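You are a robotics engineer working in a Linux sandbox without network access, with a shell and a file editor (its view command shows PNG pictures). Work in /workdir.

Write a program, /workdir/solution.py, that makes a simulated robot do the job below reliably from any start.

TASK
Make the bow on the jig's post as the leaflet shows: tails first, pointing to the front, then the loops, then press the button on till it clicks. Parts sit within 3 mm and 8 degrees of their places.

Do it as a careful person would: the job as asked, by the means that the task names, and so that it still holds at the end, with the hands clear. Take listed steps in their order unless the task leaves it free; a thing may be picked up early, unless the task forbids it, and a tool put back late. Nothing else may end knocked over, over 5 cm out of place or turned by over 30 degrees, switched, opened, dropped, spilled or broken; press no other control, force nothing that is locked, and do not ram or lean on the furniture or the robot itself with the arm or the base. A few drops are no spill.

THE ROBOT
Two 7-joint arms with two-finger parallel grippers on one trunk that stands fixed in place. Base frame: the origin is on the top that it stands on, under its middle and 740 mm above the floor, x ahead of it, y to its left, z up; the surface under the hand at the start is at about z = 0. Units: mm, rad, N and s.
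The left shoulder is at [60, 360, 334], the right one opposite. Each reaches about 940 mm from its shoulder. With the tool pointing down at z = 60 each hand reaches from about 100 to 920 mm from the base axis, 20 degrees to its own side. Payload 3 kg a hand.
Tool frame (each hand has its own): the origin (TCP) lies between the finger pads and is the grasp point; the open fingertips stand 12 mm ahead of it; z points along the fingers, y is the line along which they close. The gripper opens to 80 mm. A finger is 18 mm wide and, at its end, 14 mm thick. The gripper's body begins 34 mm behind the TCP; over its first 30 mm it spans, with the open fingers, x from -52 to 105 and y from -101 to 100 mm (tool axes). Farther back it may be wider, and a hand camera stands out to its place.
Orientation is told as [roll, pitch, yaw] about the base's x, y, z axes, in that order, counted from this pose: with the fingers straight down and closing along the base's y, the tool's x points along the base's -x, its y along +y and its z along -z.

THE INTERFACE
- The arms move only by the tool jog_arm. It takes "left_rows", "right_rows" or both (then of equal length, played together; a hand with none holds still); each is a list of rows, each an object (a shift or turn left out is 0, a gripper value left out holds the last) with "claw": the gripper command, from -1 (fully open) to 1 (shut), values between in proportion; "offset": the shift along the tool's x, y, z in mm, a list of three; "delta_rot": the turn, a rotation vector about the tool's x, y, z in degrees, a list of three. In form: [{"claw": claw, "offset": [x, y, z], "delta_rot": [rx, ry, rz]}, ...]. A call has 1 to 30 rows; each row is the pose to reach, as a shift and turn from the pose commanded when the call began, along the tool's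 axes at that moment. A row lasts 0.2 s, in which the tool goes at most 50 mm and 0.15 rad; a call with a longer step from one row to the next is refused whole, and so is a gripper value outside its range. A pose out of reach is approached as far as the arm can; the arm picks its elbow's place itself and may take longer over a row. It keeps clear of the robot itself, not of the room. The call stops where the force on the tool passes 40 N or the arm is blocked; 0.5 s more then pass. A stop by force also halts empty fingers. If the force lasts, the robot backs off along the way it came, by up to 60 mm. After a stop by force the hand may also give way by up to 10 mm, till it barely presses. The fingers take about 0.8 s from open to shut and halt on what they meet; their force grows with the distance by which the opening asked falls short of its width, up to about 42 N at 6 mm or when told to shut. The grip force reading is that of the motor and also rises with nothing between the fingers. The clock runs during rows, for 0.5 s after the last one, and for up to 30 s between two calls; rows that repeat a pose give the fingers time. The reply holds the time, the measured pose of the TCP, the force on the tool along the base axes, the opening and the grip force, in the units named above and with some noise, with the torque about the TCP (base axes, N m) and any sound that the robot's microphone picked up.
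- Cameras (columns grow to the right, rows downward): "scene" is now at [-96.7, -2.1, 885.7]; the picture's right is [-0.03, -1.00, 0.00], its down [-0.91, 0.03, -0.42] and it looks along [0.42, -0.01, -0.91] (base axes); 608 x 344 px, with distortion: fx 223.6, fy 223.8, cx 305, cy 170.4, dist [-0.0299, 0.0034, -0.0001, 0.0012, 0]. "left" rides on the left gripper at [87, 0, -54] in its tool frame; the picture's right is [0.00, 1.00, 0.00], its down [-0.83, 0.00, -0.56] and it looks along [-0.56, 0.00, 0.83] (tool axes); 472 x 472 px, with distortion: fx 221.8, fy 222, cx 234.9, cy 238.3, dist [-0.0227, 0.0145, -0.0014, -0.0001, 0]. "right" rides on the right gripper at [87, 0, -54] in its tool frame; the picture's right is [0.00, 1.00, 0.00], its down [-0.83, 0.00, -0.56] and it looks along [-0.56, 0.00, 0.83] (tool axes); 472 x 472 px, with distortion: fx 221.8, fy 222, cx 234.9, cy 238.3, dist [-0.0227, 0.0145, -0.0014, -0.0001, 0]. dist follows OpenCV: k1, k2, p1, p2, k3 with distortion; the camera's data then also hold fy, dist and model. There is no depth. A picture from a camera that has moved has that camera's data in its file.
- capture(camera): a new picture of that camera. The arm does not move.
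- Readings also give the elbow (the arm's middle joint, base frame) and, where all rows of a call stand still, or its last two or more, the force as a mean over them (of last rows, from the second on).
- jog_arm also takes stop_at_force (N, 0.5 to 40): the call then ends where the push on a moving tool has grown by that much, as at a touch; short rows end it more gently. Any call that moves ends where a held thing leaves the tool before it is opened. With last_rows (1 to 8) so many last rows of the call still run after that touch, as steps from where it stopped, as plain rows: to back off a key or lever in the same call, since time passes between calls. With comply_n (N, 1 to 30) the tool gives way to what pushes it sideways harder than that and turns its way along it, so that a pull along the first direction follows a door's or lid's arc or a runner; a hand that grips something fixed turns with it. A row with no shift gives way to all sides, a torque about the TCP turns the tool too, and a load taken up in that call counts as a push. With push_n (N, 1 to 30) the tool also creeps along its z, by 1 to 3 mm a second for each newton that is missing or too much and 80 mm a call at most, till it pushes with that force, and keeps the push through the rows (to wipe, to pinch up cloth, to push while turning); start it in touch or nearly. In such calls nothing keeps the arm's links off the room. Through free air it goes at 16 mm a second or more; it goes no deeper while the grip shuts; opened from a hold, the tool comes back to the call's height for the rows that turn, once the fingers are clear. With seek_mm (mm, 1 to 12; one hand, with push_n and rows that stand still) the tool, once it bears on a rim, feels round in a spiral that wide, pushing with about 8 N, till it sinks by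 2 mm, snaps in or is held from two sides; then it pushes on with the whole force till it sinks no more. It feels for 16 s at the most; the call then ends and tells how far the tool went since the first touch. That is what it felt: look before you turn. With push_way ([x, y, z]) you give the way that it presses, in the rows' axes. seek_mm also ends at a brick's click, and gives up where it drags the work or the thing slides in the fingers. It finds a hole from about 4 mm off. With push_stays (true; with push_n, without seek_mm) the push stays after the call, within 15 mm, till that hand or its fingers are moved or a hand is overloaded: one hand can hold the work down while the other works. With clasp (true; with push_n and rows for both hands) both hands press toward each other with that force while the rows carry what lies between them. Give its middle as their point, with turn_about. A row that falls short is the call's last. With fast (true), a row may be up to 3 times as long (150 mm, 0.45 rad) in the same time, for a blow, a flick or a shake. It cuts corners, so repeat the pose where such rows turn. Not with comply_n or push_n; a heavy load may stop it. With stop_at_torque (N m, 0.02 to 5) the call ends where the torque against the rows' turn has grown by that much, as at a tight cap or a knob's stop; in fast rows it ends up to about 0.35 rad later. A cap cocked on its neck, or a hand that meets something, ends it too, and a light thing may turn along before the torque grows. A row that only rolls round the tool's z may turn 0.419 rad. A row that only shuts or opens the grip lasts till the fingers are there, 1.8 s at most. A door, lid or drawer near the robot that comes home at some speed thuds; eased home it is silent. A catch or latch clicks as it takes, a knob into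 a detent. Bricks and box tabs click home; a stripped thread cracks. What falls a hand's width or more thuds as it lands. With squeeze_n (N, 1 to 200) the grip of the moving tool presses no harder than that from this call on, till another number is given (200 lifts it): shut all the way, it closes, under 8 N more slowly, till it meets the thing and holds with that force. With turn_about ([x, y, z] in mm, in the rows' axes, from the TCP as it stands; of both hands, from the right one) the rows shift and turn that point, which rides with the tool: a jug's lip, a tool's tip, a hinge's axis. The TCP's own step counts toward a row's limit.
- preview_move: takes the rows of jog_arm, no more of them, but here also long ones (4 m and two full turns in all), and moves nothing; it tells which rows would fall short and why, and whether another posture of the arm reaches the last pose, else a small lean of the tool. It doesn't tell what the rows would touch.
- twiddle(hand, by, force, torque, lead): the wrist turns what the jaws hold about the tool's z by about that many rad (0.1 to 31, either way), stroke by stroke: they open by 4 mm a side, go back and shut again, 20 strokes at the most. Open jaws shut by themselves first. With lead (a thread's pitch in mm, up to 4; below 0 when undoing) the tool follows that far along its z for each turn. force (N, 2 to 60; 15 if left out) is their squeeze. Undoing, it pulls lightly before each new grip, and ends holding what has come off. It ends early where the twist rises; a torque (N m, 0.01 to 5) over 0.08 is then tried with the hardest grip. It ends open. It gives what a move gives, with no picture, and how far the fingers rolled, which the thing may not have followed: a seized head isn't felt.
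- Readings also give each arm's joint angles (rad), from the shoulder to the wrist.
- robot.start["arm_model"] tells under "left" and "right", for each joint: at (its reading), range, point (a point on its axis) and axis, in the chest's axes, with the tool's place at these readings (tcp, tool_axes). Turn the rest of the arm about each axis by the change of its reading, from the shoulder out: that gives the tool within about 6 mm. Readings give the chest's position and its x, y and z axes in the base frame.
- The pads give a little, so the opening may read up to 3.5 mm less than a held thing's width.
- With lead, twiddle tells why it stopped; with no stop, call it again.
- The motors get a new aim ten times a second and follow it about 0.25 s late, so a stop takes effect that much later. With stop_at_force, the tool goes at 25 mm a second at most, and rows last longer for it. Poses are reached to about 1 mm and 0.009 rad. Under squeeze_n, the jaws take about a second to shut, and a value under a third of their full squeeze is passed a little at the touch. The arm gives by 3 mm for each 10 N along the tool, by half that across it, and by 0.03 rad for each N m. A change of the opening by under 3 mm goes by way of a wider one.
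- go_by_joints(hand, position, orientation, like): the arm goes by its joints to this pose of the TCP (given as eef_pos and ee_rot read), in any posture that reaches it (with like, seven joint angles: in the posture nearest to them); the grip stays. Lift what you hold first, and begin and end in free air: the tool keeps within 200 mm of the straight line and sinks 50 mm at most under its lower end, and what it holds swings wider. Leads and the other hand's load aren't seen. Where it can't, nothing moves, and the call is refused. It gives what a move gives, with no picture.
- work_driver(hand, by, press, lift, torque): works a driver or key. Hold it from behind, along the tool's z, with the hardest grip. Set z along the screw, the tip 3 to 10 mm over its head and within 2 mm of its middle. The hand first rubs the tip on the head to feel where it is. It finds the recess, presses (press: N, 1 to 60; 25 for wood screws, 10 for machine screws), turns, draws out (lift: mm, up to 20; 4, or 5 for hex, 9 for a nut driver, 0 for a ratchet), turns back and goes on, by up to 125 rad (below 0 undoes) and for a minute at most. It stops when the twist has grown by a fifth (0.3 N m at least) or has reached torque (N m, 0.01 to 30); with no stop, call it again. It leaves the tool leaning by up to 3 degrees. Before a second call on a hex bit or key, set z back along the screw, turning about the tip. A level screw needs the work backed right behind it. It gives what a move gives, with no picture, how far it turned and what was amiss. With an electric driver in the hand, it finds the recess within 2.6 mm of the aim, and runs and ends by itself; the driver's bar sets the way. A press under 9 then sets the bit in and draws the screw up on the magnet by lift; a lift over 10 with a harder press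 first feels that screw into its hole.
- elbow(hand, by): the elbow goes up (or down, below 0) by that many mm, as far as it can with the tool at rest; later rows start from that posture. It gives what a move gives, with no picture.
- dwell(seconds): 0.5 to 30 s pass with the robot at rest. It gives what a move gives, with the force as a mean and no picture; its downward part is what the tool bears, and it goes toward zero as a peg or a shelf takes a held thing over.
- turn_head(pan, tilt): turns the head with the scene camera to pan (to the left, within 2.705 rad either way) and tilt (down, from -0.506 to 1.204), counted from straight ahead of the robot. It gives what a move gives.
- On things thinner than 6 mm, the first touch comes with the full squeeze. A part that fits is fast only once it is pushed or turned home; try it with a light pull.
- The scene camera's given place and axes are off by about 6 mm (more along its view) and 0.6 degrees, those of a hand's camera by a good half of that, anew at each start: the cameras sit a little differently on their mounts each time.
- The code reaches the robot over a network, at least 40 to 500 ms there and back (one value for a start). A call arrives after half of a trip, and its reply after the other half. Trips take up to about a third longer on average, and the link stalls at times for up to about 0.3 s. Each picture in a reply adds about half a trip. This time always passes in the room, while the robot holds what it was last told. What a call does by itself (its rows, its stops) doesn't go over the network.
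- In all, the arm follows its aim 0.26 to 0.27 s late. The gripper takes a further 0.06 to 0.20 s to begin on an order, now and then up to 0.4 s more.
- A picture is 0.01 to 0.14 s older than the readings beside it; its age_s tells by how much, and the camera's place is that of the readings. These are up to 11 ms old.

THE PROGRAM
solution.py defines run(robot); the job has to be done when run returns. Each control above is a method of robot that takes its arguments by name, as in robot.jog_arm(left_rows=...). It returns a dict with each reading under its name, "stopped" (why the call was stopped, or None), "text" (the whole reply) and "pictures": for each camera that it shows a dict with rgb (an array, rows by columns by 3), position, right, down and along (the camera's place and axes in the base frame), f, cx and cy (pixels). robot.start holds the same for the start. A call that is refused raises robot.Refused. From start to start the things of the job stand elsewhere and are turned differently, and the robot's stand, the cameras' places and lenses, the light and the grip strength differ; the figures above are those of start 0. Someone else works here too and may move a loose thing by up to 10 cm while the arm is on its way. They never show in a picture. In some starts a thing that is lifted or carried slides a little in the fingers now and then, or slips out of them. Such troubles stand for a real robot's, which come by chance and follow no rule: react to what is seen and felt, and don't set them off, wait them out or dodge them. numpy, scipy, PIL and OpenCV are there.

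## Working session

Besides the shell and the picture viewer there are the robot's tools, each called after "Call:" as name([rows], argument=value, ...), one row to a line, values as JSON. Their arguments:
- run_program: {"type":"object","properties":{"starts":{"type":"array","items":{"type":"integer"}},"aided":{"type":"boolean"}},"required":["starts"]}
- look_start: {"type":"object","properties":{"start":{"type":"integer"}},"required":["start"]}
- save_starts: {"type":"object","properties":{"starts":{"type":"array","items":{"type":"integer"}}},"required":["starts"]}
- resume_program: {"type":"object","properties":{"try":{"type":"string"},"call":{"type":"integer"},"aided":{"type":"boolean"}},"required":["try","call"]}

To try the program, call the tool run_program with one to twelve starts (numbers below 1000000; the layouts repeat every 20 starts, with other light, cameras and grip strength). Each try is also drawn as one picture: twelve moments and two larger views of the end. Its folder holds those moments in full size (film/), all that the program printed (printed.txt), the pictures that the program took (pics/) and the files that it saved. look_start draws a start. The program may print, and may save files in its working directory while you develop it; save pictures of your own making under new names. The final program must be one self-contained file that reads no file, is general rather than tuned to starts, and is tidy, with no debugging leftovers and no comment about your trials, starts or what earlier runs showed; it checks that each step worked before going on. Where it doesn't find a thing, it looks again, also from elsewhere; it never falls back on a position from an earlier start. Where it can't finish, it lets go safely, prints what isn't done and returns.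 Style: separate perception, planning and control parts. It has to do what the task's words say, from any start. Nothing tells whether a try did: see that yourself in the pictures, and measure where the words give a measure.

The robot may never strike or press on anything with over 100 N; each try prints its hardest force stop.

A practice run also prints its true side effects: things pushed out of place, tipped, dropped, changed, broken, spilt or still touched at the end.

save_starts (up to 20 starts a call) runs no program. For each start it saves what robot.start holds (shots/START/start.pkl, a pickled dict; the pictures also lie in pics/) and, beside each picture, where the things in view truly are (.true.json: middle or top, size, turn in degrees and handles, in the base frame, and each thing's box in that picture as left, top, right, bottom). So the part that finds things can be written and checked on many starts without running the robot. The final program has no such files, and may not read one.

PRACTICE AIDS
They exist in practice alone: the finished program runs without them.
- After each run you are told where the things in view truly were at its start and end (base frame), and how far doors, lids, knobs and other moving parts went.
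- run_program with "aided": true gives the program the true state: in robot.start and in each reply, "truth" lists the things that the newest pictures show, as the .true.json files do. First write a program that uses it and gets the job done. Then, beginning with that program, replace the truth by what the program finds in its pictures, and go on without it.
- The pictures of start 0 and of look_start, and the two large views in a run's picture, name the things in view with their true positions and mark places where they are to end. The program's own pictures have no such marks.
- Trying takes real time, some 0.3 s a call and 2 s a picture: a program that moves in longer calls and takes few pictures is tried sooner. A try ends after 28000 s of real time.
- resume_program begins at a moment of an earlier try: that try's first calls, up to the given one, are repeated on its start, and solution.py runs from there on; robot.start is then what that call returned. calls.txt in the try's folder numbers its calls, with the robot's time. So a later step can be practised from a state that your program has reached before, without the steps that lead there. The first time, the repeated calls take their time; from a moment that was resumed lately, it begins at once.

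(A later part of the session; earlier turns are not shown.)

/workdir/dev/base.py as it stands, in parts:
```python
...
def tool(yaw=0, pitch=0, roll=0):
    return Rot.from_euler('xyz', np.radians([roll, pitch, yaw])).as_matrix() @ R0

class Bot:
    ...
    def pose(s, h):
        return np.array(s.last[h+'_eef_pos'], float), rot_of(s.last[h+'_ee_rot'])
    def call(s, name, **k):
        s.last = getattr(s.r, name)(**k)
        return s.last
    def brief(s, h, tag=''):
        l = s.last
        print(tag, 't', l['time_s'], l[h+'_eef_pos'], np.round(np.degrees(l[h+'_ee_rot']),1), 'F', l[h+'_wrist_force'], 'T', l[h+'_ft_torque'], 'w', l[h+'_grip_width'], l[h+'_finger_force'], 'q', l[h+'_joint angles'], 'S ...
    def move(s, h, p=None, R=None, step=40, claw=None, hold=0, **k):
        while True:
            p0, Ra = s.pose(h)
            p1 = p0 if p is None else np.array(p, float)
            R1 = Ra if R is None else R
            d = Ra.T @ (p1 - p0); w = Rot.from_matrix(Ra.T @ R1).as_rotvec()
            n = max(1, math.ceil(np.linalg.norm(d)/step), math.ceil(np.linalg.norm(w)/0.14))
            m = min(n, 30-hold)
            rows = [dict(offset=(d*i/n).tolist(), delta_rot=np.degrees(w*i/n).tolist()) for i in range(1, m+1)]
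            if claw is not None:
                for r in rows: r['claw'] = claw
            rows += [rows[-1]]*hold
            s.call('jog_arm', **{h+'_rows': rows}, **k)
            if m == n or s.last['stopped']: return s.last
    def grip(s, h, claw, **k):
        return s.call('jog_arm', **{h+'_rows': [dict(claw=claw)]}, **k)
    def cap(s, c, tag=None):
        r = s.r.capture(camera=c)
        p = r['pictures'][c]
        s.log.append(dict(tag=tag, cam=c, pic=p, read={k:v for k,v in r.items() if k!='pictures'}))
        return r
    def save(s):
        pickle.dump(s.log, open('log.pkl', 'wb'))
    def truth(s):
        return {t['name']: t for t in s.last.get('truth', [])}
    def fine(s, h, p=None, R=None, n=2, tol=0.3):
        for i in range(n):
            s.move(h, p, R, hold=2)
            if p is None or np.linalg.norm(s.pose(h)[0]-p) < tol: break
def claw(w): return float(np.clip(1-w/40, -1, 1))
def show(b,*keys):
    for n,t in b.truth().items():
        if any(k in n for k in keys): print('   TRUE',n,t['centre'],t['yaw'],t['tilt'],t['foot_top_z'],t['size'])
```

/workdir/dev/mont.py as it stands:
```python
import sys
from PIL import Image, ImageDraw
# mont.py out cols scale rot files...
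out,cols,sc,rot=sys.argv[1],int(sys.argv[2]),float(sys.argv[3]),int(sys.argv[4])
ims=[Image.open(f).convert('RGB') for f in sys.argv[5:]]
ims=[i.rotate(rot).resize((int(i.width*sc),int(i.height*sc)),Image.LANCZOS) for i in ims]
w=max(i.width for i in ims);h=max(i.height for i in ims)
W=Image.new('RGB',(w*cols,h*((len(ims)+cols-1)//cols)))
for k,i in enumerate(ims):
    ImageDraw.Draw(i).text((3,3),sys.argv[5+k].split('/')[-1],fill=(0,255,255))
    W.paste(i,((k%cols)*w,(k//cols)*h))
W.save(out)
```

Call:
resume_program(try="007_start0", call=34, aided=true)

```text
start 0: the program ran to its end; ended at 52 s after 14 calls; force stops 0; side effects: none; picture: runs/008_start0/film.png
truly, at the start (base frame, mm): banded ribbon tails middle [434.0, 306.0, 6.0], turned -113.0 degrees; snowflake ribbon loops middle [196.0, 267.0, 15.0], turned -112.0 degrees; red striped ribbon loops middle [174.0, -207.0, 15.0], turned -62.0 degrees; dotted ribbon loops middle [303.0, -236.0, 15.0], turned -85.0 degrees; small lime ribbon loops middle [467.0, -249.0, 20.0], turned -118.0 degrees; red bow button middle [489.0, -362.0, 17.0], turned -75.0 degrees; bow leaflet middle [643.0, 34.0, 133.0], turned -89.0 degrees; green bow back middle [360.0, 20.0, 51.0], turned -90.0 degrees
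truly, at the end (base frame, mm): banded ribbon tails middle [305.0, 22.0, 25.0], turned -93.0 degrees; snowflake ribbon loops middle [196.0, 267.0, 15.0], turned -112.0 degrees; red striped ribbon loops middle [174.0, -207.0, 15.0], turned -62.0 degrees; dotted ribbon loops middle [303.0, -236.0, 15.0], turned -85.0 degrees; small lime ribbon loops middle [467.0, -249.0, 20.0], turned -118.0 degrees; red bow button middle [489.0, -362.0, 17.0], turned -75.0 degrees; green bow back middle [360.0, 20.0, 51.0], turned -90.0 degrees; bow leaflet middle [643.0, 34.0, 133.0], turned -89.0 degrees
[ -1.34126385   0.         -14.93991336]
 t 40.4 [360.7, 19.7, 130.7] [-0.6 42.2 -0.4] F [0.6, 0.3, 0.8] T [0.03, -0.02, 0.03] w 12.1 0.1 q [0.407, 0.386, 0.278, 2.138, 0.367, 1.244, 0.464]   {}
 t 42.9 [361.8, 20.1, 115.2] [ 0.4 42.   0.3] F [-0.1, -0.6, 0.6] T [-0.01, 0.0, -0.01] w 12.1 0.1 q [0.414, 0.421, 0.272, 2.133, 0.354, 1.216, 0.469]   {}
 t 45.9 [361.2, 19.7, 74.7] [-0.3 42.  -0.2] F [1.1, 0.6, -0.2] T [-0.02, -0.01, -0.02] w 12.1 0.1 q [0.421, 0.51, 0.267, 2.126, 0.351, 1.136, 0.443]   {}
   TRUE banded ribbon tails [305.0, 23.0, 41.0] -92.0 7 [25.0, 57.0] [162.0, 134.0, 12.0]
   TRUE green bow back [360.0, 20.0, 51.0] -90.0 0 [10.0, 91.0] [30.0, 70.0, 81.0]
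50 t 47.3 [361.0, 20.5, 64.6] [-0.3 42.1 -0.2] F [-0.1, 0.3, -0.3] T [0.0, 0.0, -0.01] w 12.1 0.1 q [0.422, 0.534, 0.265, 2.121, 0.347, 1.119, 0.438]   {}
   TRUE banded ribbon tails [305.0, 23.0, 25.0] -93.0 1 [18.0, 31.0] [162.0, 134.0, 12.0]
   TRUE green bow back [360.0, 20.0, 51.0] -90.0 0 [10.0, 91.0] [30.0, 70.0, 81.0]
40 t 48.5 [361.6, 20.2, 55.6] [ 0.4 41.6  0.3] F [-0.1, -0.3, 0.0] T [-0.01, 0.0, 0.03] w 12.1 0.2 q [0.431, 0.553, 0.26, 2.115, 0.339, 1.1, 0.445]   {}
   TRUE banded ribbon tails [305.0, 23.0, 25.0] -93.0 1 [18.0, 31.0] [162.0, 134.0, 12.0]
   TRUE green bow back [360.0, 20.0, 51.0] -90.0 0 [10.0, 91.0] [30.0, 70.0, 81.0]
33 t 49.6 [360.7, 20.0, 48.1] [-0.3 42.1 -0.2] F [0.5, 0.8, 0.2] T [-0.02, 0.0, -0.02] w 12.1 0.0 q [0.428, 0.572, 0.262, 2.112, 0.344, 1.091, 0.431]   {}
   TRUE banded ribbon tails [305.0, 23.0, 25.0] -93.0 1 [18.0, 31.0] [162.0, 134.0, 12.0]
   TRUE green bow back [360.0, 20.0, 51.0] -90.0 0 [10.0, 91.0] [30.0, 70.0, 81.0]
25 t 50.7 [362.0, 19.7, 45.9] [-0.3 42.1 -0.2] F [-0.3, -0.2, 2.3] T [-0.01, 0.0, 0.03] w 12.1 0.1 q [0.428, 0.579, 0.26, 2.107, 0.342, 1.089, 0.433] STOP stopped in row 3 (left hand): the force on the tool changed by as much as was asked; the commanded pose now lies on the row's line, as far along as the tool got {}
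   TRUE banded ribbon tails [305.0, 22.0, 25.0] -93.0 0 [19.0, 31.0] [162.0, 134.0, 12.0]
   TRUE green bow back [360.0, 20.0, 51.0] -90.0 0 [10.0, 91.0] [30.0, 70.0, 81.0]
 t 52.2 [360.1, 18.7, 125.5] [ 0.3 41.9  0.4] F [0.1, 0.3, 0.2] T [-0.02, 0.0, 0.02] w 12.1 0.1 q [0.41, 0.398, 0.281, 2.136, 0.358, 1.23, 0.478]   {}
   TRUE banded ribbon tails [305.0, 22.0, 25.0] -93.0 1 [18.0, 31.0] [162.0, 134.0, 12.0]
   TRUE green bow back [360.0, 20.0, 51.0] -90.0 0 [10.0, 91.0] [30.0, 70.0, 81.0]
```

```bash
cd /workdir/dev; tail -1 ../runs/008_start0/calls.txt; cat > e7.py <<'E'
def run(robot):
    b = Bot(robot); h='left'
    def tilt(yaw,th): return Rot.from_euler('z',yaw,degrees=True).as_matrix()@tool(0,th)
    R=tilt(-34,38)
    corner=R@np.array([-9,0,12.])
    b.move(h,[340,200,130],R,claw=1); b.brief(h)
    H=np.array([196,267,0.])
    b.move(h,H+[0,0,70]-corner,R); b.brief(h); b.cap(h)
    b.fine(h,H+[0,0,22]-corner,R); b.brief(h); b.cap(h)
    b.move(h,H+[0,0,8]-corner,R,step=2,stop_at_force=2); b.brief(h); show(b,'snow')
    p=b.pose(h)[0]
    for k in range(1,4):
        b.move(h,p+np.array([150,0,0])*k/3+[0,0,-1.5],R,step=10); b.brief(h); show(b,'snow')
    b.cap(h)
    b.move(h,b.pose(h)[0]+[0,0,80]); show(b,'snow')
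    t=b.truth()['snowflake ribbon loops']
    H=np.array(t['centre'],float);H[2]=0
    R=tool(t['yaw'])
    b.move(h,H+[0,0,80],R,claw=claw(40)); b.brief(h); b.cap(h); show(b,'snow')
    t=b.truth()['snowflake ribbon loops']
    H=np.array(t['centre'],float);H[2]=0
    R=tool(t['yaw'])
    b.fine(h,H+[0,0,14],R); b.brief(h); b.cap(h)
    b.grip(h,1); b.brief(h); b.cap(h); show(b,'snow')
    b.move(h,H+[0,0,125],R); b.brief(h); b.cap(h); show(b,'snow')
    b.move(h,[360,20,125],tool(-60)); b.fine(h,[360,20,110],tool(-60)); b.brief(h); show(b,'snow')
    e=np.array([360,20,0])-b.truth()['snowflake ribbon loops']['centre'];e[2]=0
    P=np.array([360,20,0.])+e
    b.fine(h,P+[0,0,108],tool(-60)); b.cap(h)
    b.move(h,P+[0,0,84],step=2,stop_at_force=10); b.brief(h,'ins'); show(b,'snow','back')
    b.move(h,P+[0,0,59],step=4,stop_at_force=10); b.brief(h,'ins'); show(b,'snow','back')
    b.grip(h,claw(34)); b.brief(h); b.cap(h); show(b,'snow','tails','back')
    b.move(h,[360,20,130]); b.cap(h); show(b,'snow','tails','back')
    b.save()
E
cat base.py e7.py > ../solution.py
```

```text
48 52.4 s capture
```

Call:
resume_program(try="008_start0", call=48, aided=true)

```text
start 0: the program did not end by itself; ended at 34555 s after 33405 calls; force stops 1, the hardest at 40 N; side effects: none; picture: runs/009_start0/film.png
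truly, at the start (base frame, mm): banded ribbon tails middle [434.0, 306.0, 6.0], turned -113.0 degrees; snowflake ribbon loops middle [196.0, 267.0, 15.0], turned -112.0 degrees; red striped ribbon loops middle [174.0, -207.0, 15.0], turned -62.0 degrees; dotted ribbon loops middle [303.0, -236.0, 15.0], turned -85.0 degrees; small lime ribbon loops middle [467.0, -249.0, 20.0], turned -118.0 degrees; red bow button middle [489.0, -362.0, 17.0], turned -75.0 degrees; bow leaflet middle [643.0, 34.0, 133.0], turned -89.0 degrees; green bow back middle [360.0, 20.0, 51.0], turned -90.0 degrees
truly, at the end (base frame, mm): banded ribbon tails middle [305.0, 23.0, 25.0], turned -93.0 degrees; snowflake ribbon loops middle [200.0, 267.0, 15.0], turned -112.0 degrees; red striped ribbon loops middle [174.0, -207.0, 15.0], turned -62.0 degrees; dotted ribbon loops middle [303.0, -236.0, 15.0], turned -85.0 degrees; small lime ribbon loops middle [467.0, -249.0, 20.0], turned -118.0 degrees; red bow button middle [489.0, -362.0, 17.0], turned -75.0 degrees; green bow back middle [360.0, 20.0, 51.0], turned -90.0 degrees; bow leaflet middle [643.0, 34.0, 133.0], turned -89.0 degrees
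.1 32.8 q [0.342, 0.201, 0.216, 2.946, -0.096, 0.672, 0.066] STOP stopped in row 7 (left hand): the force on the tool changed by as much as was asked; the commanded pose now lies on the row's line, as far along as the tool got {}
   TRUE snowflake ribbon loops [197.0, 267.0, 15.0] -112.0 0 [0.0, 30.0] [200.0, 50.0, 30.0]
 t 61.7 [212.1, 267.1, 27.8] [ -0.4  38.5 -34.6] F [-0.1, -0.3, 0.0] T [-0.01, 0.0, 0.03] w 0.1 0.2 q [0.33, 0.213, 0.195, 2.906, -0.117, 0.703, 0.052] STOP stopped in row 4 (left hand): the force on the tool passed its limit at 40 N (the readings are from after the stop); the commanded pose is now the measured one {}
   TRUE snowflake ribbon loops [200.0, 267.0, 15.0] -112.0 0 [0.0, 30.0] [200.0, 50.0, 30.0]
 t 64.2 [297.0, 267.4, 26.0] [ -0.2  38.2 -34.4] F [0.5, 0.8, 0.2] T [-0.02, 0.0, -0.02] w 0.1 0.0 q [0.29, 0.307, 0.117, 2.688, -0.201, 0.82, 0.003]   {}
   TRUE snowflake ribbon loops [200.0, 267.0, 15.0] -112.0 0 [0.0, 30.0] [200.0, 50.0, 30.0]
 t 65.9 [346.0, 267.4, 25.1] [  0.1  37.9 -33.7] F [-0.7, -0.1, 0.6] T [-0.03, -0.04, -0.01] w 0.1 0.1 q [0.271, 0.37, 0.091, 2.552, -0.22, 0.885, -0.024]   {}
   TRUE snowflake ribbon loops [200.0, 267.0, 15.0] -112.0 0 [0.0, 30.0] [200.0, 50.0, 30.0]
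   TRUE snowflake ribbon loops [200.0, 267.0, 15.0] -112.0 0 [0.0, 30.0] [200.0, 50.0, 30.0]
 t 71.3 [252.5, 266.9, 89.1] [ -6.1  13.  -85.9] F [-0.1, 0.2, 0.2] T [0.02, 0.04, -0.01] w 40.1 0.0 q [-0.461, -1.278, 1.686, 3.033, 1.398, 1.318, -1.765]   {}
   TRUE snowflake ribbon loops [200.0, 267.0, 15.0] -112.0 0 [0.0, 30.0] [200.0, 50.0, 30.0]
 t 73.3 [250.4, 266.9, 85.3] [ -6.4  12.3 -87.1] F [0.2, 0.1, 0.1] T [0.01, 0.0, -0.04] w 40.1 0.1 q [-0.391, -1.639, 1.801, 3.033, 1.573, 1.672, -1.812]   {}
 t 74.7 [250.5, 266.4, 85.3] [ -6.4  12.3 -87.1] F [0.2, -0.7, 0.3] T [-0.02, -0.02, -0.02] w 0.0 32.3 q [-0.393, -1.639, 1.799, 3.033, 1.571, 1.67, -1.812]   {}
   TRUE snowflake ribbon loops [200.0, 267.0, 15.0] -112.0 0 [0.0, 30.0] [200.0, 50.0, 30.0]
 t 75.7 [250.5, 266.1, 85.7] [ -6.4  12.3 -87.7] F [0.6, 0.4, 0.5] T [-0.01, 0.0, 0.01] w 0.0 32.7 q [-0.389, -1.637, 1.798, 3.033, 1.569, 1.669, -1.817]   {}
   TRUE snowflake ribbon loops [200.0, 267.0, 15.0] -112.0 0 [0.0, 30.0] [200.0, 50.0, 30.0]
 t 78.8 [285.3, 186.7, 99.0] [ -3.6   8.7 -78.3] F [-0.8, 0.2, -0.6] T [0.0, 0.0, 0.02] w 0.0 32.3 q [-0.52, -1.574, 1.665, 2.848, 1.51, 1.606, -1.592]   {}
   TRUE snowflake ribbon loops [200.0, 267.0, 15.0] -112.0 0 [0.0, 30.0] [200.0, 50.0, 30.0]
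```

```bash
cd /workdir; head -c 1500 runs/009_start0/printed.txt; P=runs/009_start0/pics; ls $P | head -30; python dev/mont.py pics/b.png 3 1.2 180 $(ls $P/*left.png | tail -n +2| head -3)
```

```text
 t 53.8 [340.6, 201.2, 129.1] [ -0.4  38.2 -34.1] F [0.6, 0.5, 0.8] T [0.02, -0.02, 0.04] w 0.1 32.7 q [0.318, 0.119, 0.211, 2.505, -0.058, 1.189, -0.016]   {}
 t 55.5 [197.0, 268.3, 84.7] [  0.2  37.9 -34.2] F [0.3, -0.1, -0.2] T [0.01, -0.06, 0.01] w 0.1 32.2 q [0.358, -0.096, 0.253, 2.998, 0.028, 0.897, -0.023]   {}
 t 58.3 [196.8, 266.9, 36.9] [  0.2  37.9 -33.7] F [-0.7, 0.0, 0.0] T [0.01, -0.01, 0.0] w 0.1 33.2 q [0.339, 0.147, 0.229, 2.962, -0.068, 0.7, 0.054]   {}
 t 60.5 [196.2, 267.1, 27.1] [ -0.1  38.4 -34.4] F [0.0, 0.1, 0.3] T [0.0, 0.0, -0.01] w 0.1 32.8 q [0.342, 0.201, 0.216, 2.946, -0.096, 0.672, 0.066] STOP stopped in row 7 (left hand): the force on the tool changed by as much as was asked; the commanded pose now lies on the row's line, as far along as the tool got {}
   TRUE snowflake ribbon loops [197.0, 267.0, 15.0] -112.0 0 [0.0, 30.0] [200.0, 50.0, 30.0]
 t 61.7 [212.1, 267.1, 27.8] [ -0.4  38.5 -34.6] F [-0.1, -0.3, 0.0] T [-0.01, 0.0, 0.03] w 0.1 0.2 q [0.33, 0.213, 0.195, 2.906, -0.117, 0.703, 0.052] STOP stopped in row 4 (left hand): the force on the tool passed its limit at 40 N (the readings are from after the stop); the commanded pose is now the measured one {}
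   TRUE snowflake ribbon loops [200.0, 267.0, 15.0] -112.0 0 [0.0, 30.0] [200.0, 50.0, 30.0]
 t 64.2 [297.0, 267.4, 26.0] [ -0.2  38.2 -34.4] F [0.5, 0.8, 0.2] T [-0.02, 0.0, -0.02] w 0.1 0.0 q [0.29, 0.307, 0.117, 2.688, -0.201, 0.82, 0.003]   {}
   TRUE snowflake ribbon loops [200.0, 267061_left.json
061_left.png
064_left.json
064_left.png
068_left.json
068_left.png
074_left.json
074_left.png
078_left.json
078_left.png
081_left.json
081_left.png
083_left.json
083_left.png
085_left.json
085_left.png
092_left.json
092_left.png
```

View /workdir/pics/b.png

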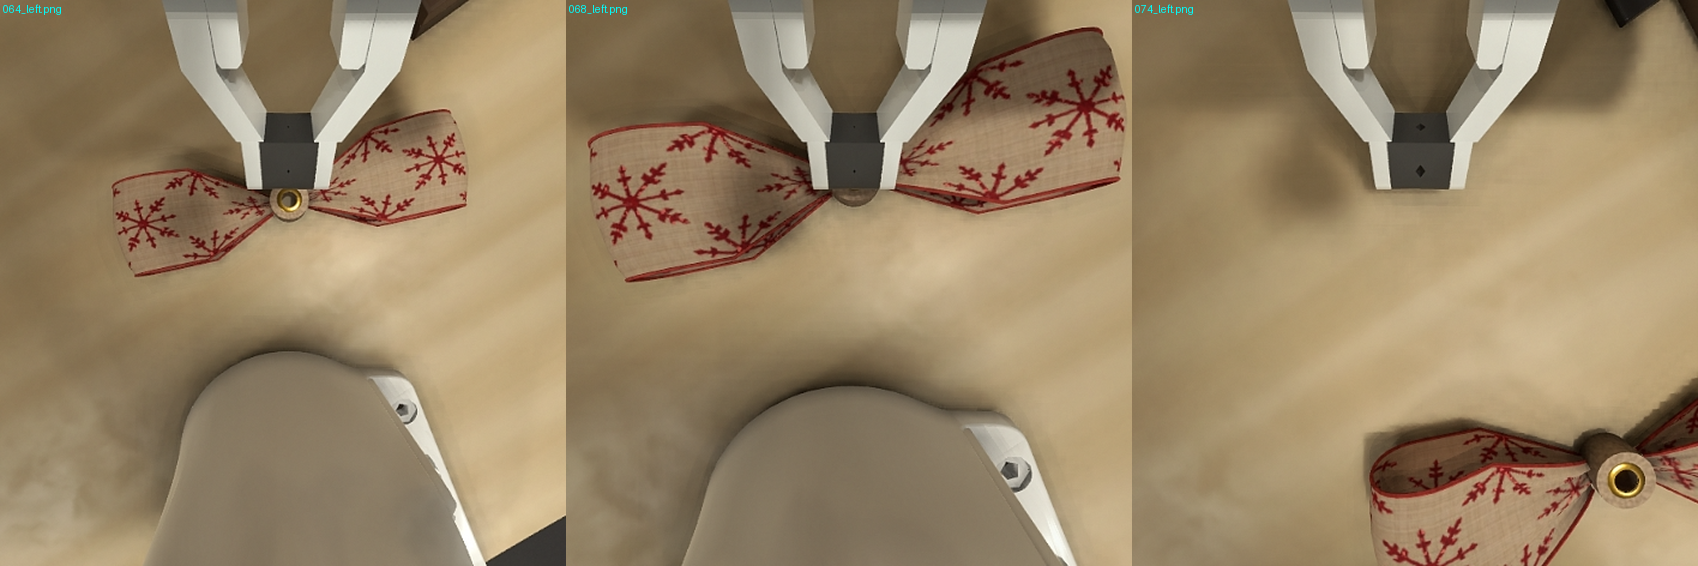

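```bash
cd /workdir/dev; python - <<'E'
s=open('base.py').read()
s=s.replace("        s.last = getattr(s.r, name)(**k)\n","        s.n += 1\n        if s.n > 250: s.save(); raise RuntimeError('call budget')\n        s.last = getattr(s.r, name)(**k)\n")
s=s.replace("        while True:\n            p0, Ra","        for _ in range(3):\n            p0, Ra")
s+='''def tilt(yaw,th): return Rot.from_euler('z',yaw,degrees=True).as_matrix()@tool(0,th)
'''
open('base.py','w').write(s)
E
grep -n "range(3)\|budget" base.py; cat > e7.py <<'E'
def run(robot):
    b = Bot(robot); h='left'
    R=tilt(-28,38)
    corner=R@np.array([-9,0,12.])
    b.move(h,[340,200,130],R,claw=claw(2)); b.brief(h)
    u=np.array([np.cos(np.radians(-28)),np.sin(np.radians(-28)),0])
    H=np.array([196,267,0.])-u*25
    b.move(h,H+[0,0,70]-corner,R); b.brief(h)
    b.fine(h,H+[0,0,35]-corner,R); b.brief(h)
    b.move(h,H+[0,0,4]-corner,R,step=4,stop_at_force=4); b.brief(h); show(b,'snow'); b.cap(h)
    p=b.pose(h)[0]
    for k in range(1,4):
        b.move(h,p+np.array([150,-20,0])*k/3,R,step=5,stop_at_force=8); b.brief(h); show(b,'snow')
        if b.last['stopped']: break
    b.cap(h)
    b.move(h,b.pose(h)[0]-u*5); b.move(h,b.pose(h)[0]+[0,0,80]); show(b,'snow')
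    t=b.truth()['snowflake ribbon loops']
    H=np.array(t['centre'],float);H[2]=0
    if H[0]<300: return b.save()
    R=tool(t['yaw'])
    b.move(h,H+[0,0,80],R,claw=claw(40)); b.brief(h); b.cap(h); show(b,'snow')
    t=b.truth()['snowflake ribbon loops']
    H=np.array(t['centre'],float);H[2]=0
    R=tool(t['yaw'])
    b.fine(h,H+[0,0,14],R); b.brief(h); b.cap(h)
    b.grip(h,1); b.brief(h); b.cap(h); show(b,'snow')
    if b.last['left_grip_width']<15: return b.save()
    b.move(h,H+[0,0,125],R); b.brief(h); b.cap(h); show(b,'snow')
    b.move(h,[360,20,125],tool(-60)); b.fine(h,[360,20,110],tool(-60)); b.brief(h); show(b,'snow')
    e=np.array([360,20,0.])-b.truth()['snowflake ribbon loops']['centre'];e[2]=0
    P=np.array([360,20,0.])+np.clip(e,-4,4)
    b.fine(h,P+[0,0,108],tool(-60)); b.cap(h)
    b.move(h,P+[0,0,84],step=2,stop_at_force=10); b.brief(h,'ins'); show(b,'snow','back')
    b.move(h,P+[0,0,59],step=4,stop_at_force=10); b.brief(h,'ins'); show(b,'snow','back')
    b.grip(h,claw(34)); b.brief(h); b.cap(h); show(b,'snow','tails','back')
    b.move(h,[360,20,130]); b.cap(h); show(b,'snow','tails','back')
    b.save()
E
cat base.py e7.py > ../solution.py
```

```text
18:        if s.n > 250: s.save(); raise RuntimeError('call budget')
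25:        for _ in range(3):
```

Call:
resume_program(try="008_start0", call=48, aided=true)

```text
start 0: the program ran to its end; ended at 70 s after 12 calls; force stops 0; side effects: none; picture: runs/010_start0/film.png
truly, at the start (base frame, mm): banded ribbon tails middle [434.0, 306.0, 6.0], turned -113.0 degrees; snowflake ribbon loops middle [196.0, 267.0, 15.0], turned -112.0 degrees; red striped ribbon loops middle [174.0, -207.0, 15.0], turned -62.0 degrees; dotted ribbon loops middle [303.0, -236.0, 15.0], turned -85.0 degrees; small lime ribbon loops middle [467.0, -249.0, 20.0], turned -118.0 degrees; red bow button middle [489.0, -362.0, 17.0], turned -75.0 degrees; bow leaflet middle [643.0, 34.0, 133.0], turned -89.0 degrees; green bow back middle [360.0, 20.0, 51.0], turned -90.0 degrees
truly, at the end (base frame, mm): banded ribbon tails middle [305.0, 23.0, 25.0], turned -93.0 degrees; snowflake ribbon loops middle [196.0, 267.0, 15.0], turned -112.0 degrees; red striped ribbon loops middle [174.0, -207.0, 15.0], turned -62.0 degrees; dotted ribbon loops middle [303.0, -236.0, 15.0], turned -85.0 degrees; small lime ribbon loops middle [467.0, -249.0, 20.0], turned -118.0 degrees; red bow button middle [489.0, -362.0, 17.0], turned -75.0 degrees; green bow back middle [360.0, 20.0, 51.0], turned -90.0 degrees; bow leaflet middle [643.0, 34.0, 133.0], turned -89.0 degrees
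 t 53.9 [341.0, 200.7, 128.8] [ -0.1  38.3 -27.8] F [0.7, 0.2, 0.7] T [0.04, -0.01, 0.03] w 2.0 0.1 q [0.305, 0.122, 0.199, 2.501, -0.007, 1.189, 0.031]   {}
 t 57.1 [174.3, 280.9, 85.2] [  0.3  37.9 -28.3] F [0.1, -0.2, -0.1] T [0.01, -0.08, 0.01] w 2.0 0.1 q [-0.583, -0.56, 1.48, 3.028, 0.75, 1.11, -0.483]   {}
 t 58.8 [174.1, 278.1, 55.6] [ -0.1  37.9 -27.7] F [-0.4, -0.3, -0.4] T [0.0, -0.01, -0.01] w 2.0 0.1 q [-0.876, -0.463, 1.775, 3.002, 0.787, 0.958, -0.482]   {}
 t 59.6 [174.1, 278.1, 55.6] [ -0.1  37.9 -27.8] F [-0.4, -0.5, -0.3] T [-0.02, -0.04, 0.0] w 2.0 0.1 q [-0.876, -0.463, 1.775, 3.004, 0.787, 0.958, -0.482]   {}
   TRUE snowflake ribbon loops [196.0, 267.0, 15.0] -112.0 0 [0.0, 30.0] [200.0, 50.0, 30.0]
 t 62.6 [224.5, 271.7, 55.3] [ -0.1  37.9 -28.3] F [-0.2, -0.1, -0.1] T [-0.01, 0.02, -0.03] w 2.0 0.0 q [-1.115, -0.534, 1.885, 2.869, 0.717, 1.002, -0.536]   {}
   TRUE snowflake ribbon loops [196.0, 267.0, 15.0] -112.0 0 [0.0, 30.0] [200.0, 50.0, 30.0]
 t 65.5 [274.3, 264.8, 55.7] [  0.   37.9 -28.3] F [-0.7, -0.1, -0.3] T [0.0, -0.01, 0.0] w 2.0 0.1 q [-1.297, -0.609, 1.957, 2.73, 0.674, 1.058, -0.572]   {}
   TRUE snowflake ribbon loops [196.0, 267.0, 15.0] -112.0 0 [0.0, 30.0] [200.0, 50.0, 30.0]
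 t 68.3 [323.6, 257.5, 55.5] [ -0.1  37.9 -27.8] F [-0.4, 0.5, 0.8] T [0.01, -0.02, 0.0] w 2.0 0.1 q [-1.452, -0.684, 2.018, 2.581, 0.649, 1.121, -0.597]   {}
   TRUE snowflake ribbon loops [196.0, 267.0, 15.0] -112.0 0 [0.0, 30.0] [200.0, 50.0, 30.0]
   TRUE snowflake ribbon loops [196.0, 267.0, 15.0] -112.0 0 [0.0, 30.0] [200.0, 50.0, 30.0]
```

```bash
cd /workdir; cut -c1-200 runs/010_start0/printed.txt | sed 's/ \[[0-9., ]*\]$//'
```

```text
 t 53.9 [341.0, 200.7, 128.8] [ -0.1  38.3 -27.8] F [0.7, 0.2, 0.7] T [0.04, -0.01, 0.03] w 2.0 0.1 q [0.305, 0.122, 0.199, 2.501, -0.007, 1.189, 0.031]   {}
 t 57.1 [174.3, 280.9, 85.2] [  0.3  37.9 -28.3] F [0.1, -0.2, -0.1] T [0.01, -0.08, 0.01] w 2.0 0.1 q [-0.583, -0.56, 1.48, 3.028, 0.75, 1.11, -0.483]   {}
 t 58.8 [174.1, 278.1, 55.6] [ -0.1  37.9 -27.7] F [-0.4, -0.3, -0.4] T [0.0, -0.01, -0.01] w 2.0 0.1 q [-0.876, -0.463, 1.775, 3.002, 0.787, 0.958, -0.482]   {}
 t 59.6 [174.1, 278.1, 55.6] [ -0.1  37.9 -27.8] F [-0.4, -0.5, -0.3] T [-0.02, -0.04, 0.0] w 2.0 0.1 q [-0.876, -0.463, 1.775, 3.004, 0.787, 0.958, -0.482]   {}
   TRUE snowflake ribbon loops [196.0, 267.0, 15.0] -112.0 0 [0.0, 30.0]
 t 62.6 [224.5, 271.7, 55.3] [ -0.1  37.9 -28.3] F [-0.2, -0.1, -0.1] T [-0.01, 0.02, -0.03] w 2.0 0.0 q [-1.115, -0.534, 1.885, 2.869, 0.717, 1.002, -0.536]   {}
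   TRUE snowflake ribbon loops [196.0, 267.0, 15.0] -112.0 0 [0.0, 30.0]
 t 65.5 [274.3, 264.8, 55.7] [  0.   37.9 -28.3] F [-0.7, -0.1, -0.3] T [0.0, -0.01, 0.0] w 2.0 0.1 q [-1.297, -0.609, 1.957, 2.73, 0.674, 1.058, -0.572]   {}
   TRUE snowflake ribbon loops [196.0, 267.0, 15.0] -112.0 0 [0.0, 30.0]
 t 68.3 [323.6, 257.5, 55.5] [ -0.1  37.9 -27.8] F [-0.4, 0.5, 0.8] T [0.01, -0.02, 0.0] w 2.0 0.1 q [-1.452, -0.684, 2.018, 2.581, 0.649, 1.121, -0.597]   {}
   TRUE snowflake ribbon loops [196.0, 267.0, 15.0] -112.0 0 [0.0, 30.0]
   TRUE snowflake ribbon loops [196.0, 267.0, 15.0] -112.0 0 [0.0, 30.0]
```

```bash
cd /workdir/dev; cat > e8.py <<'E'
import re
def prevs(b,h,poses):
    p0,Ra=b.pose(h); rows=[]
    for p,R in poses:
        rows.append(dict(offset=(Ra.T@(np.array(p,float)-p0)).tolist(),delta_rot=np.degrees(Rot.from_matrix(Ra.T@R).as_rotvec()).tolist()))
    try: return b.r.preview_move(**{h+'_rows':rows})
    except b.r.Refused as e: return {'text':'REFUSED '+str(e)}
def run(robot):
    b = Bot(robot); h='left'
    b.move('right',[400,-400,300]); b.move(h,[420,360,150],claw=claw(34))
    S=np.array([60,360,0.]);out={}
    rs=np.arange(310,100,-7)
    for az in (0,-35):
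      u=np.array([np.cos(np.radians(az)),np.sin(np.radians(az)),0])
      for th in (0,15,25,35,42,50,58):
        line=[]
        for ph in (-90,-75,-60,-45,-30,0,30,45,60,75,90):
            R=tilt(az+ph,th);c=R@np.array([-9 if th else 0,0,12.])
            r=prevs(b,h,[(S+u*x+[0,0,2]-c,R) for x in rs])
            t=r['text'];out[az,th,ph]=t
            m=re.search(r'row (\d+):',t)
            line.append('%4d%s'%(rs[int(m.group(1))-1]+7,'b' if 'body' in t.split(';')[0] else 'j') if m else '  ok ')
        print(az,'%2d'%th,' '.join(line))
    print(out[0,42,0]);print(out[0,25,60]);print(r)
    pickle.dump(out,open('probe.pkl','wb'))
E
cat base.py e8.py > ../solution.py
```

```text
(no output)
```

Call:
run_program(starts=[0])

```text
start 0: the program ran to its end; ended at 22 s after 156 calls; force stops 0; side effects: none; picture: runs/011_start0/film.png
truly, at the start (base frame, mm): banded ribbon tails middle [434.0, 306.0, 6.0], turned -113.0 degrees; snowflake ribbon loops middle [196.0, 267.0, 15.0], turned -112.0 degrees; red striped ribbon loops middle [174.0, -207.0, 15.0], turned -62.0 degrees; dotted ribbon loops middle [303.0, -236.0, 15.0], turned -85.0 degrees; small lime ribbon loops middle [467.0, -249.0, 20.0], turned -118.0 degrees; red bow button middle [489.0, -362.0, 17.0], turned -75.0 degrees; bow leaflet middle [643.0, 34.0, 133.0], turned -89.0 degrees; green bow back middle [360.0, 20.0, 51.0], turned -90.0 degrees
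truly, at the end (base frame, mm): banded ribbon tails middle [434.0, 306.0, 6.0], turned -113.0 degrees; snowflake ribbon loops middle [196.0, 267.0, 15.0], turned -112.0 degrees; red striped ribbon loops middle [174.0, -207.0, 15.0], turned -62.0 degrees; dotted ribbon loops middle [303.0, -236.0, 15.0], turned -85.0 degrees; small lime ribbon loops middle [467.0, -249.0, 20.0], turned -118.0 degrees; red bow button middle [489.0, -362.0, 17.0], turned -75.0 degrees; green bow back middle [360.0, 20.0, 51.0], turned -90.0 degrees; bow leaflet middle [643.0, 34.0, 133.0], turned -89.0 degrees
0  0  212j  212j  191b  170b  191b  212j  198b  170b  191b  212j  212j
0 15  205b  205b  184b  184j  177j  198b  184b  184j  184b  198b  205b
0 25  205b  198b  177b  156j  177b  177b  170b  156j  170j  191b  205b
0 35  205b  191b  170b  142b  149b  156b  149b  142b  156b  184b  198b
0 42  198b  184b  163b  135b  142b  142b  142b  135b  149b  177b  198b
0 50  198b  177b  149b  128b  128b  121b  128b  128b  142b  170b  198b
0 58  198b  170b  142b  114b  114b   ok    ok   114b  128b  163b  191b
-35  0  212b  205b  191b  170b  191b  212j  198b  177b  191b  212j  212j
-35 15  205b  205b  184b  184j  184b  198b  184b  184j  184b  205b  205b
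-35 25  205b  198b  177j  156j  177b  184b  170b  156j  177j  198b  205b
-35 35  205b  191b  170b  142b  156b  156b  156b  149b  163b  191b  205b
-35 42  205b  184b  163b  135b  142b  142b  142b  135b  156b  184b  205b
-35 50  198b  177b  149b  128b  128b  128b  128b  128b  149b  177b  198b
-35 58  198b  177b  142b  114b  114b   ok   114b  114b  135b  170b  198b
left hand would fall short: row 26, 27, 28, 29, 30 (row 26: the arm would meet the robot's body; short by 4.0 mm and 0.0 rad; no clear posture reaches the last pose from here; it does with the tool turned by [-0.279, 0.367, 0.244] rad about the base axes)
left hand would fall short: row 22, 23, 24, 25, 26, 27, 28, 29, 30 (row 22: joint 4 at its end (1 is at the shoulder); short by 6.0 mm and 0.0 rad; no clear posture reaches the last pose from here)
{'stopped': None, 'text': "left hand would fall short: row 18, 19, 20, 21, 22, 23, 24, 25, 26, 27, 28, 29, 30 (row 18: the arm would meet the robot's body; short by 6.0 mm and 0.0 rad; no clear posture reaches the last pose from here)", 'left hand would fall short': "row 18, 19, 20, 21, 22, 23, 24, 25, 26, 27, 28, 29, 30 (row 18: the arm would meet the robot's body; short by 6.0 mm and 0.0 rad; no clear posture reaches the last pose from here)", 'pictures': {}}
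```

```bash
cd /workdir; cut -c1-700 runs/011_start0/printed.txt
```

```text
0  0  212j  212j  191b  170b  191b  212j  198b  170b  191b  212j  212j
0 15  205b  205b  184b  184j  177j  198b  184b  184j  184b  198b  205b
0 25  205b  198b  177b  156j  177b  177b  170b  156j  170j  191b  205b
0 35  205b  191b  170b  142b  149b  156b  149b  142b  156b  184b  198b
0 42  198b  184b  163b  135b  142b  142b  142b  135b  149b  177b  198b
0 50  198b  177b  149b  128b  128b  121b  128b  128b  142b  170b  198b
0 58  198b  170b  142b  114b  114b   ok    ok   114b  128b  163b  191b
-35  0  212b  205b  191b  170b  191b  212j  198b  177b  191b  212j  212j
-35 15  205b  205b  184b  184j  184b  198b  184b  184j  184b  205b  205b
-35 25  205b  198b  177j  156j  177b  184b  170b  156j  177j  198b  205b
-35 35  205b  191b  170b  142b  156b  156b  156b  149b  163b  191b  205b
-35 42  205b  184b  163b  135b  142b  142b  142b  135b  156b  184b  205b
-35 50  198b  177b  149b  128b  128b  128b  128b  128b  149b  177b  198b
-35 58  198b  177b  142b  114b  114b   ok   114b  114b  135b  170b  198b
left hand would fall short: row 26, 27, 28, 29, 30 (row 26: the arm would meet the robot's body; short by 4.0 mm and 0.0 rad; no clear posture reaches the last pose from here; it does with the tool turned by [-0.279, 0.367, 0.244] rad about the base axes)
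left hand would fall short: row 22, 23, 24, 25, 26, 27, 28, 29, 30 (row 22: joint 4 at its end (1 is at the shoulder); short by 6.0 mm and 0.0 rad; no clear posture reaches the last pose from here)
{'stopped': None, 'text': "left hand would fall short: row 18, 19, 20, 21, 22, 23, 24, 25, 26, 27, 28, 29, 30 (row 18: the arm would meet the robot's body; short by 6.0 mm and 0.0 rad; no clear posture reaches the last pose from here)", 'left hand would fall short': "row 18, 19, 20, 21, 22, 23, 24, 25, 26, 27, 28, 29, 30 (row 18: the arm would meet the robot's body; short by 6.0 mm and 0.0 rad; no clear posture reaches the last pose from here)", 'pictures': {}}
```

```bash
cd /workdir/dev; sed -i 's/R=tilt(-28,38)/R=tilt(-28,47)/' e7.py; python - <<'E'
s=open('/workdir/dev/e7.py').read()
s=s[:s.rindex("    b.save()")]+'''    b.move(h,[360,20,180]); b.move(h,[420,420,250],tool(0))
    h='right'
    t=b.truth()['red striped ribbon loops'];H=np.array(t['centre'],float);H[2]=0
    R=tilt(t['yaw']+180-15,28);corner=R@np.array([-7,0,12.])
    b.move(h,[330,-150,150],R,claw=claw(36)); b.brief(h)
    b.move(h,H+[0,0,60]-corner,R); b.brief(h); b.cap(h); show(b,'striped')
    b.fine(h,H+[0,0,20]-corner,R); b.brief(h)
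    b.move(h,H+[0,0,3]-corner,R,step=4,stop_at_force=4,hold=1); b.brief(h); b.cap(h); show(b,'striped')
    b.grip(h,1,squeeze_n=20); b.brief(h); b.cap(h); show(b,'striped')
    if b.last['right_grip_width']<15: return b.save()
    b.move(h,H+[30,30,125],R); b.brief(h); b.cap(h); show(b,'striped')
    R=tilt(60-15,28);corner=R@np.array([-7,0,12.]);P=np.array([360,20,0.])
    b.move(h,P+[0,0,110]-corner,R); b.fine(h,P+[0,0,100]-corner,R); b.brief(h); show(b,'striped')
    e=P-b.truth()['red striped ribbon loops']['centre'];e[2]=0
    P=P+np.clip(e,-4,4)
    b.fine(h,P+[0,0,98]-corner,R); b.cap(h)
    b.move(h,P+[0,0,72]-corner,step=2,stop_at_force=10); b.brief(h,'ins'); show(b,'striped','back')
    b.move(h,P+[0,0,40]-corner,step=4,stop_at_force=6); b.brief(h,'ins'); show(b,'striped','back')
    b.grip(h,claw(34)); b.brief(h); b.cap(h); show(b,'striped','snow','tails','back')
    b.move(h,[360,20,140]); b.cap(h); show(b,'striped','snow','tails','back')
    b.save()
'''
open('/workdir/dev/e7.py','w').write(s)
E
cat base.py e7.py > ../solution.py
```

```text
(no output)
```

Call:
resume_program(try="008_start0", call=48, aided=true)

```text
start 0: the program ran to its end; ended at 64 s after 10 calls; force stops 0; side effects: none; picture: runs/012_start0/film.png
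truly, at the start (base frame, mm): banded ribbon tails middle [434.0, 306.0, 6.0], turned -113.0 degrees; snowflake ribbon loops middle [196.0, 267.0, 15.0], turned -112.0 degrees; red striped ribbon loops middle [174.0, -207.0, 15.0], turned -62.0 degrees; dotted ribbon loops middle [303.0, -236.0, 15.0], turned -85.0 degrees; small lime ribbon loops middle [467.0, -249.0, 20.0], turned -118.0 degrees; red bow button middle [489.0, -362.0, 17.0], turned -75.0 degrees; bow leaflet middle [643.0, 34.0, 133.0], turned -89.0 degrees; green bow back middle [360.0, 20.0, 51.0], turned -90.0 degrees
truly, at the end (base frame, mm): banded ribbon tails middle [305.0, 23.0, 25.0], turned -93.0 degrees; snowflake ribbon loops middle [201.0, 265.0, 15.0], turned -112.0 degrees; red striped ribbon loops middle [174.0, -207.0, 15.0], turned -62.0 degrees; dotted ribbon loops middle [303.0, -236.0, 15.0], turned -85.0 degrees; small lime ribbon loops middle [467.0, -249.0, 20.0], turned -118.0 degrees; red bow button middle [489.0, -362.0, 17.0], turned -75.0 degrees; green bow back middle [360.0, 20.0, 51.0], turned -90.0 degrees
 t 53.8 [340.8, 201.5, 129.0] [ -0.2  47.  -28. ] F [0.7, 0.4, 0.8] T [0.03, -0.01, 0.04] w 2.0 0.1 q [0.302, 0.223, 0.201, 2.395, -0.021, 1.349, 0.042]   {}
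 t 55.5 [176.2, 278.2, 85.7] [  0.1  47.  -27.9] F [0.4, -1.6, 0.3] T [-0.02, -0.03, 0.0] w 2.0 0.0 q [0.323, -0.019, 0.239, 2.962, 0.065, 1.019, 0.014]   {}
 t 57.9 [176.1, 277.5, 50.1] [  0.1  47.1 -27.9] F [-0.7, 0.0, 0.0] T [0.01, -0.01, 0.0] w 2.0 0.2 q [0.314, 0.155, 0.225, 2.932, 0.016, 0.878, 0.049]   {}
 t 60.1 [176.9, 276.6, 18.3] [  0.1  47.1 -27.9] F [-0.5, -1.0, 0.0] T [0.0, -0.01, -0.01] w 2.0 0.0 q [0.323, 0.307, 0.195, 2.894, -0.035, 0.77, 0.084]   {}
   TRUE snowflake ribbon loops [196.0, 267.0, 15.0] -112.0 0 [0.0, 30.0] [200.0, 50.0, 30.0]
 t 61.7 [184.2, 275.6, 19.1] [  0.1  47.1 -27.9] F [1.0, 0.3, 0.2] T [-0.02, -0.01, 0.0] w 2.0 0.1 q [0.321, 0.309, 0.188, 2.876, -0.042, 0.785, 0.082] STOP stopped in row 4 (left hand): the force on the tool changed by as much as was asked; the commanded pose now lies on the row's line, as far along as the tool got {}
   TRUE snowflake ribbon loops [201.0, 265.0, 15.0] -112.0 0 [0.0, 30.0] [200.0, 50.0, 30.0]
   TRUE snowflake ribbon loops [201.0, 265.0, 15.0] -112.0 0 [0.0, 30.0] [200.0, 50.0, 30.0]
```

```bash
cd /workdir; cut -c1-180 runs/012_start0/printed.txt | sed 's/ \[[0-9., ]*\]$//' | head -36
```

```text
 t 53.8 [340.8, 201.5, 129.0] [ -0.2  47.  -28. ] F [0.7, 0.4, 0.8] T [0.03, -0.01, 0.04] w 2.0 0.1 q [0.302, 0.223, 0.201, 2.395, -0.021, 1.349, 0.042]   {}
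 t 55.5 [176.2, 278.2, 85.7] [  0.1  47.  -27.9] F [0.4, -1.6, 0.3] T [-0.02, -0.03, 0.0] w 2.0 0.0 q [0.323, -0.019, 0.239, 2.962, 0.065, 1.019, 0.014]   {}
 t 57.9 [176.1, 277.5, 50.1] [  0.1  47.1 -27.9] F [-0.7, 0.0, 0.0] T [0.01, -0.01, 0.0] w 2.0 0.2 q [0.314, 0.155, 0.225, 2.932, 0.016, 0.878, 0.049]   {}
 t 60.1 [176.9, 276.6, 18.3] [  0.1  47.1 -27.9] F [-0.5, -1.0, 0.0] T [0.0, -0.01, -0.01] w 2.0 0.0 q [0.323, 0.307, 0.195, 2.894, -0.035, 0.77, 0.084]   {}
   TRUE snowflake ribbon loops [196.0, 267.0, 15.0] -112.0 0 [0.0, 30.0]
 t 61.7 [184.2, 275.6, 19.1] [  0.1  47.1 -27.9] F [1.0, 0.3, 0.2] T [-0.02, -0.01, 0.0] w 2.0 0.1 q [0.321, 0.309, 0.188, 2.876, -0.042, 0.785, 0.082] STOP stopped in row 4 (left 
   TRUE snowflake ribbon loops [201.0, 265.0, 15.0] -112.0 0 [0.0, 30.0]
   TRUE snowflake ribbon loops [201.0, 265.0, 15.0] -112.0 0 [0.0, 30.0]
```

```bash
cd /workdir/dev; cat > e9.py <<'E'
P0=np.array([360,20,0.])
def do(b,h,name,flip,dl,th,goal,via,zend,opening=44,sq=20):
    key=name.split()[1] if name.startswith(('red','small')) else name.split()[0]
    off=np.array([-7 if th else 0,0,12.])
    def where():
        t=b.truth()[name];H=np.array(t['centre'],float);H[2]=0
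        R=tilt(t['yaw']+flip+dl,th);return H,R,R@off
    H,R,c=where()
    b.move(h,via,R,claw=claw(opening)); b.brief(h,key)
    b.move(h,H+[0,0,60]-c,R); b.brief(h); show(b,key)
    H,R,c=where()
    b.move(h,H+[0,0,60]-c,R)
    b.fine(h,H+[0,0,20]-c,R); b.brief(h)
    b.move(h,H+[0,0,3]-c,R,step=4,stop_at_force=4,hold=1); b.brief(h); b.cap(h,key); show(b,key)
    b.grip(h,1,squeeze_n=sq); b.brief(h); b.cap(h,key); show(b,key)
    if b.last[h+'_grip_width']<15: return False
    b.move(h,H+[0,0,60]-c,R); b.move(h,via,R); b.brief(h); b.cap(h,key); show(b,key)
    R=tilt(goal+dl,th);c=R@off
    b.move(h,P0+[0,0,120]-c,R); b.fine(h,P0+[0,0,100]-c,R); b.brief(h); show(b,key)
    e=P0-b.truth()[name]['centre'];e[2]=0
    P=P0+np.clip(e,-4,4)
    b.fine(h,P+[0,0,98]-c,R); b.cap(h,key)
    b.move(h,P+[0,0,max(zend,72)]-c,step=2,stop_at_force=10); b.brief(h,'ins'); show(b,key,'back')
    if zend<72: b.move(h,P+[0,0,zend]-c,step=4,stop_at_force=6); b.brief(h,'ins'); show(b,key,'back')
    b.grip(h,claw(32)); b.brief(h); b.cap(h,key); show(b,key,'tails','snow','back')
    b.move(h,P+[0,0,140]-c); b.cap(h,key); show(b,key,'tails','snow','back')
    return True
def run(robot):
    b = Bot(robot)
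    if do(b,'left','snowflake ribbon loops',0,25,42,-60,[300,220,140],30):
        b.move('left',[360,20,200]); b.move('left',[420,420,250],tool(0))
        if do(b,'right','red striped ribbon loops',180,-15,28,60,[300,-150,150],42):
            do(b,'right','dotted ribbon loops',180,0,0,0,[380,-200,150],58)
    b.save()
E
cat base.py e9.py > ../solution.py
```

```text
(no output)
```

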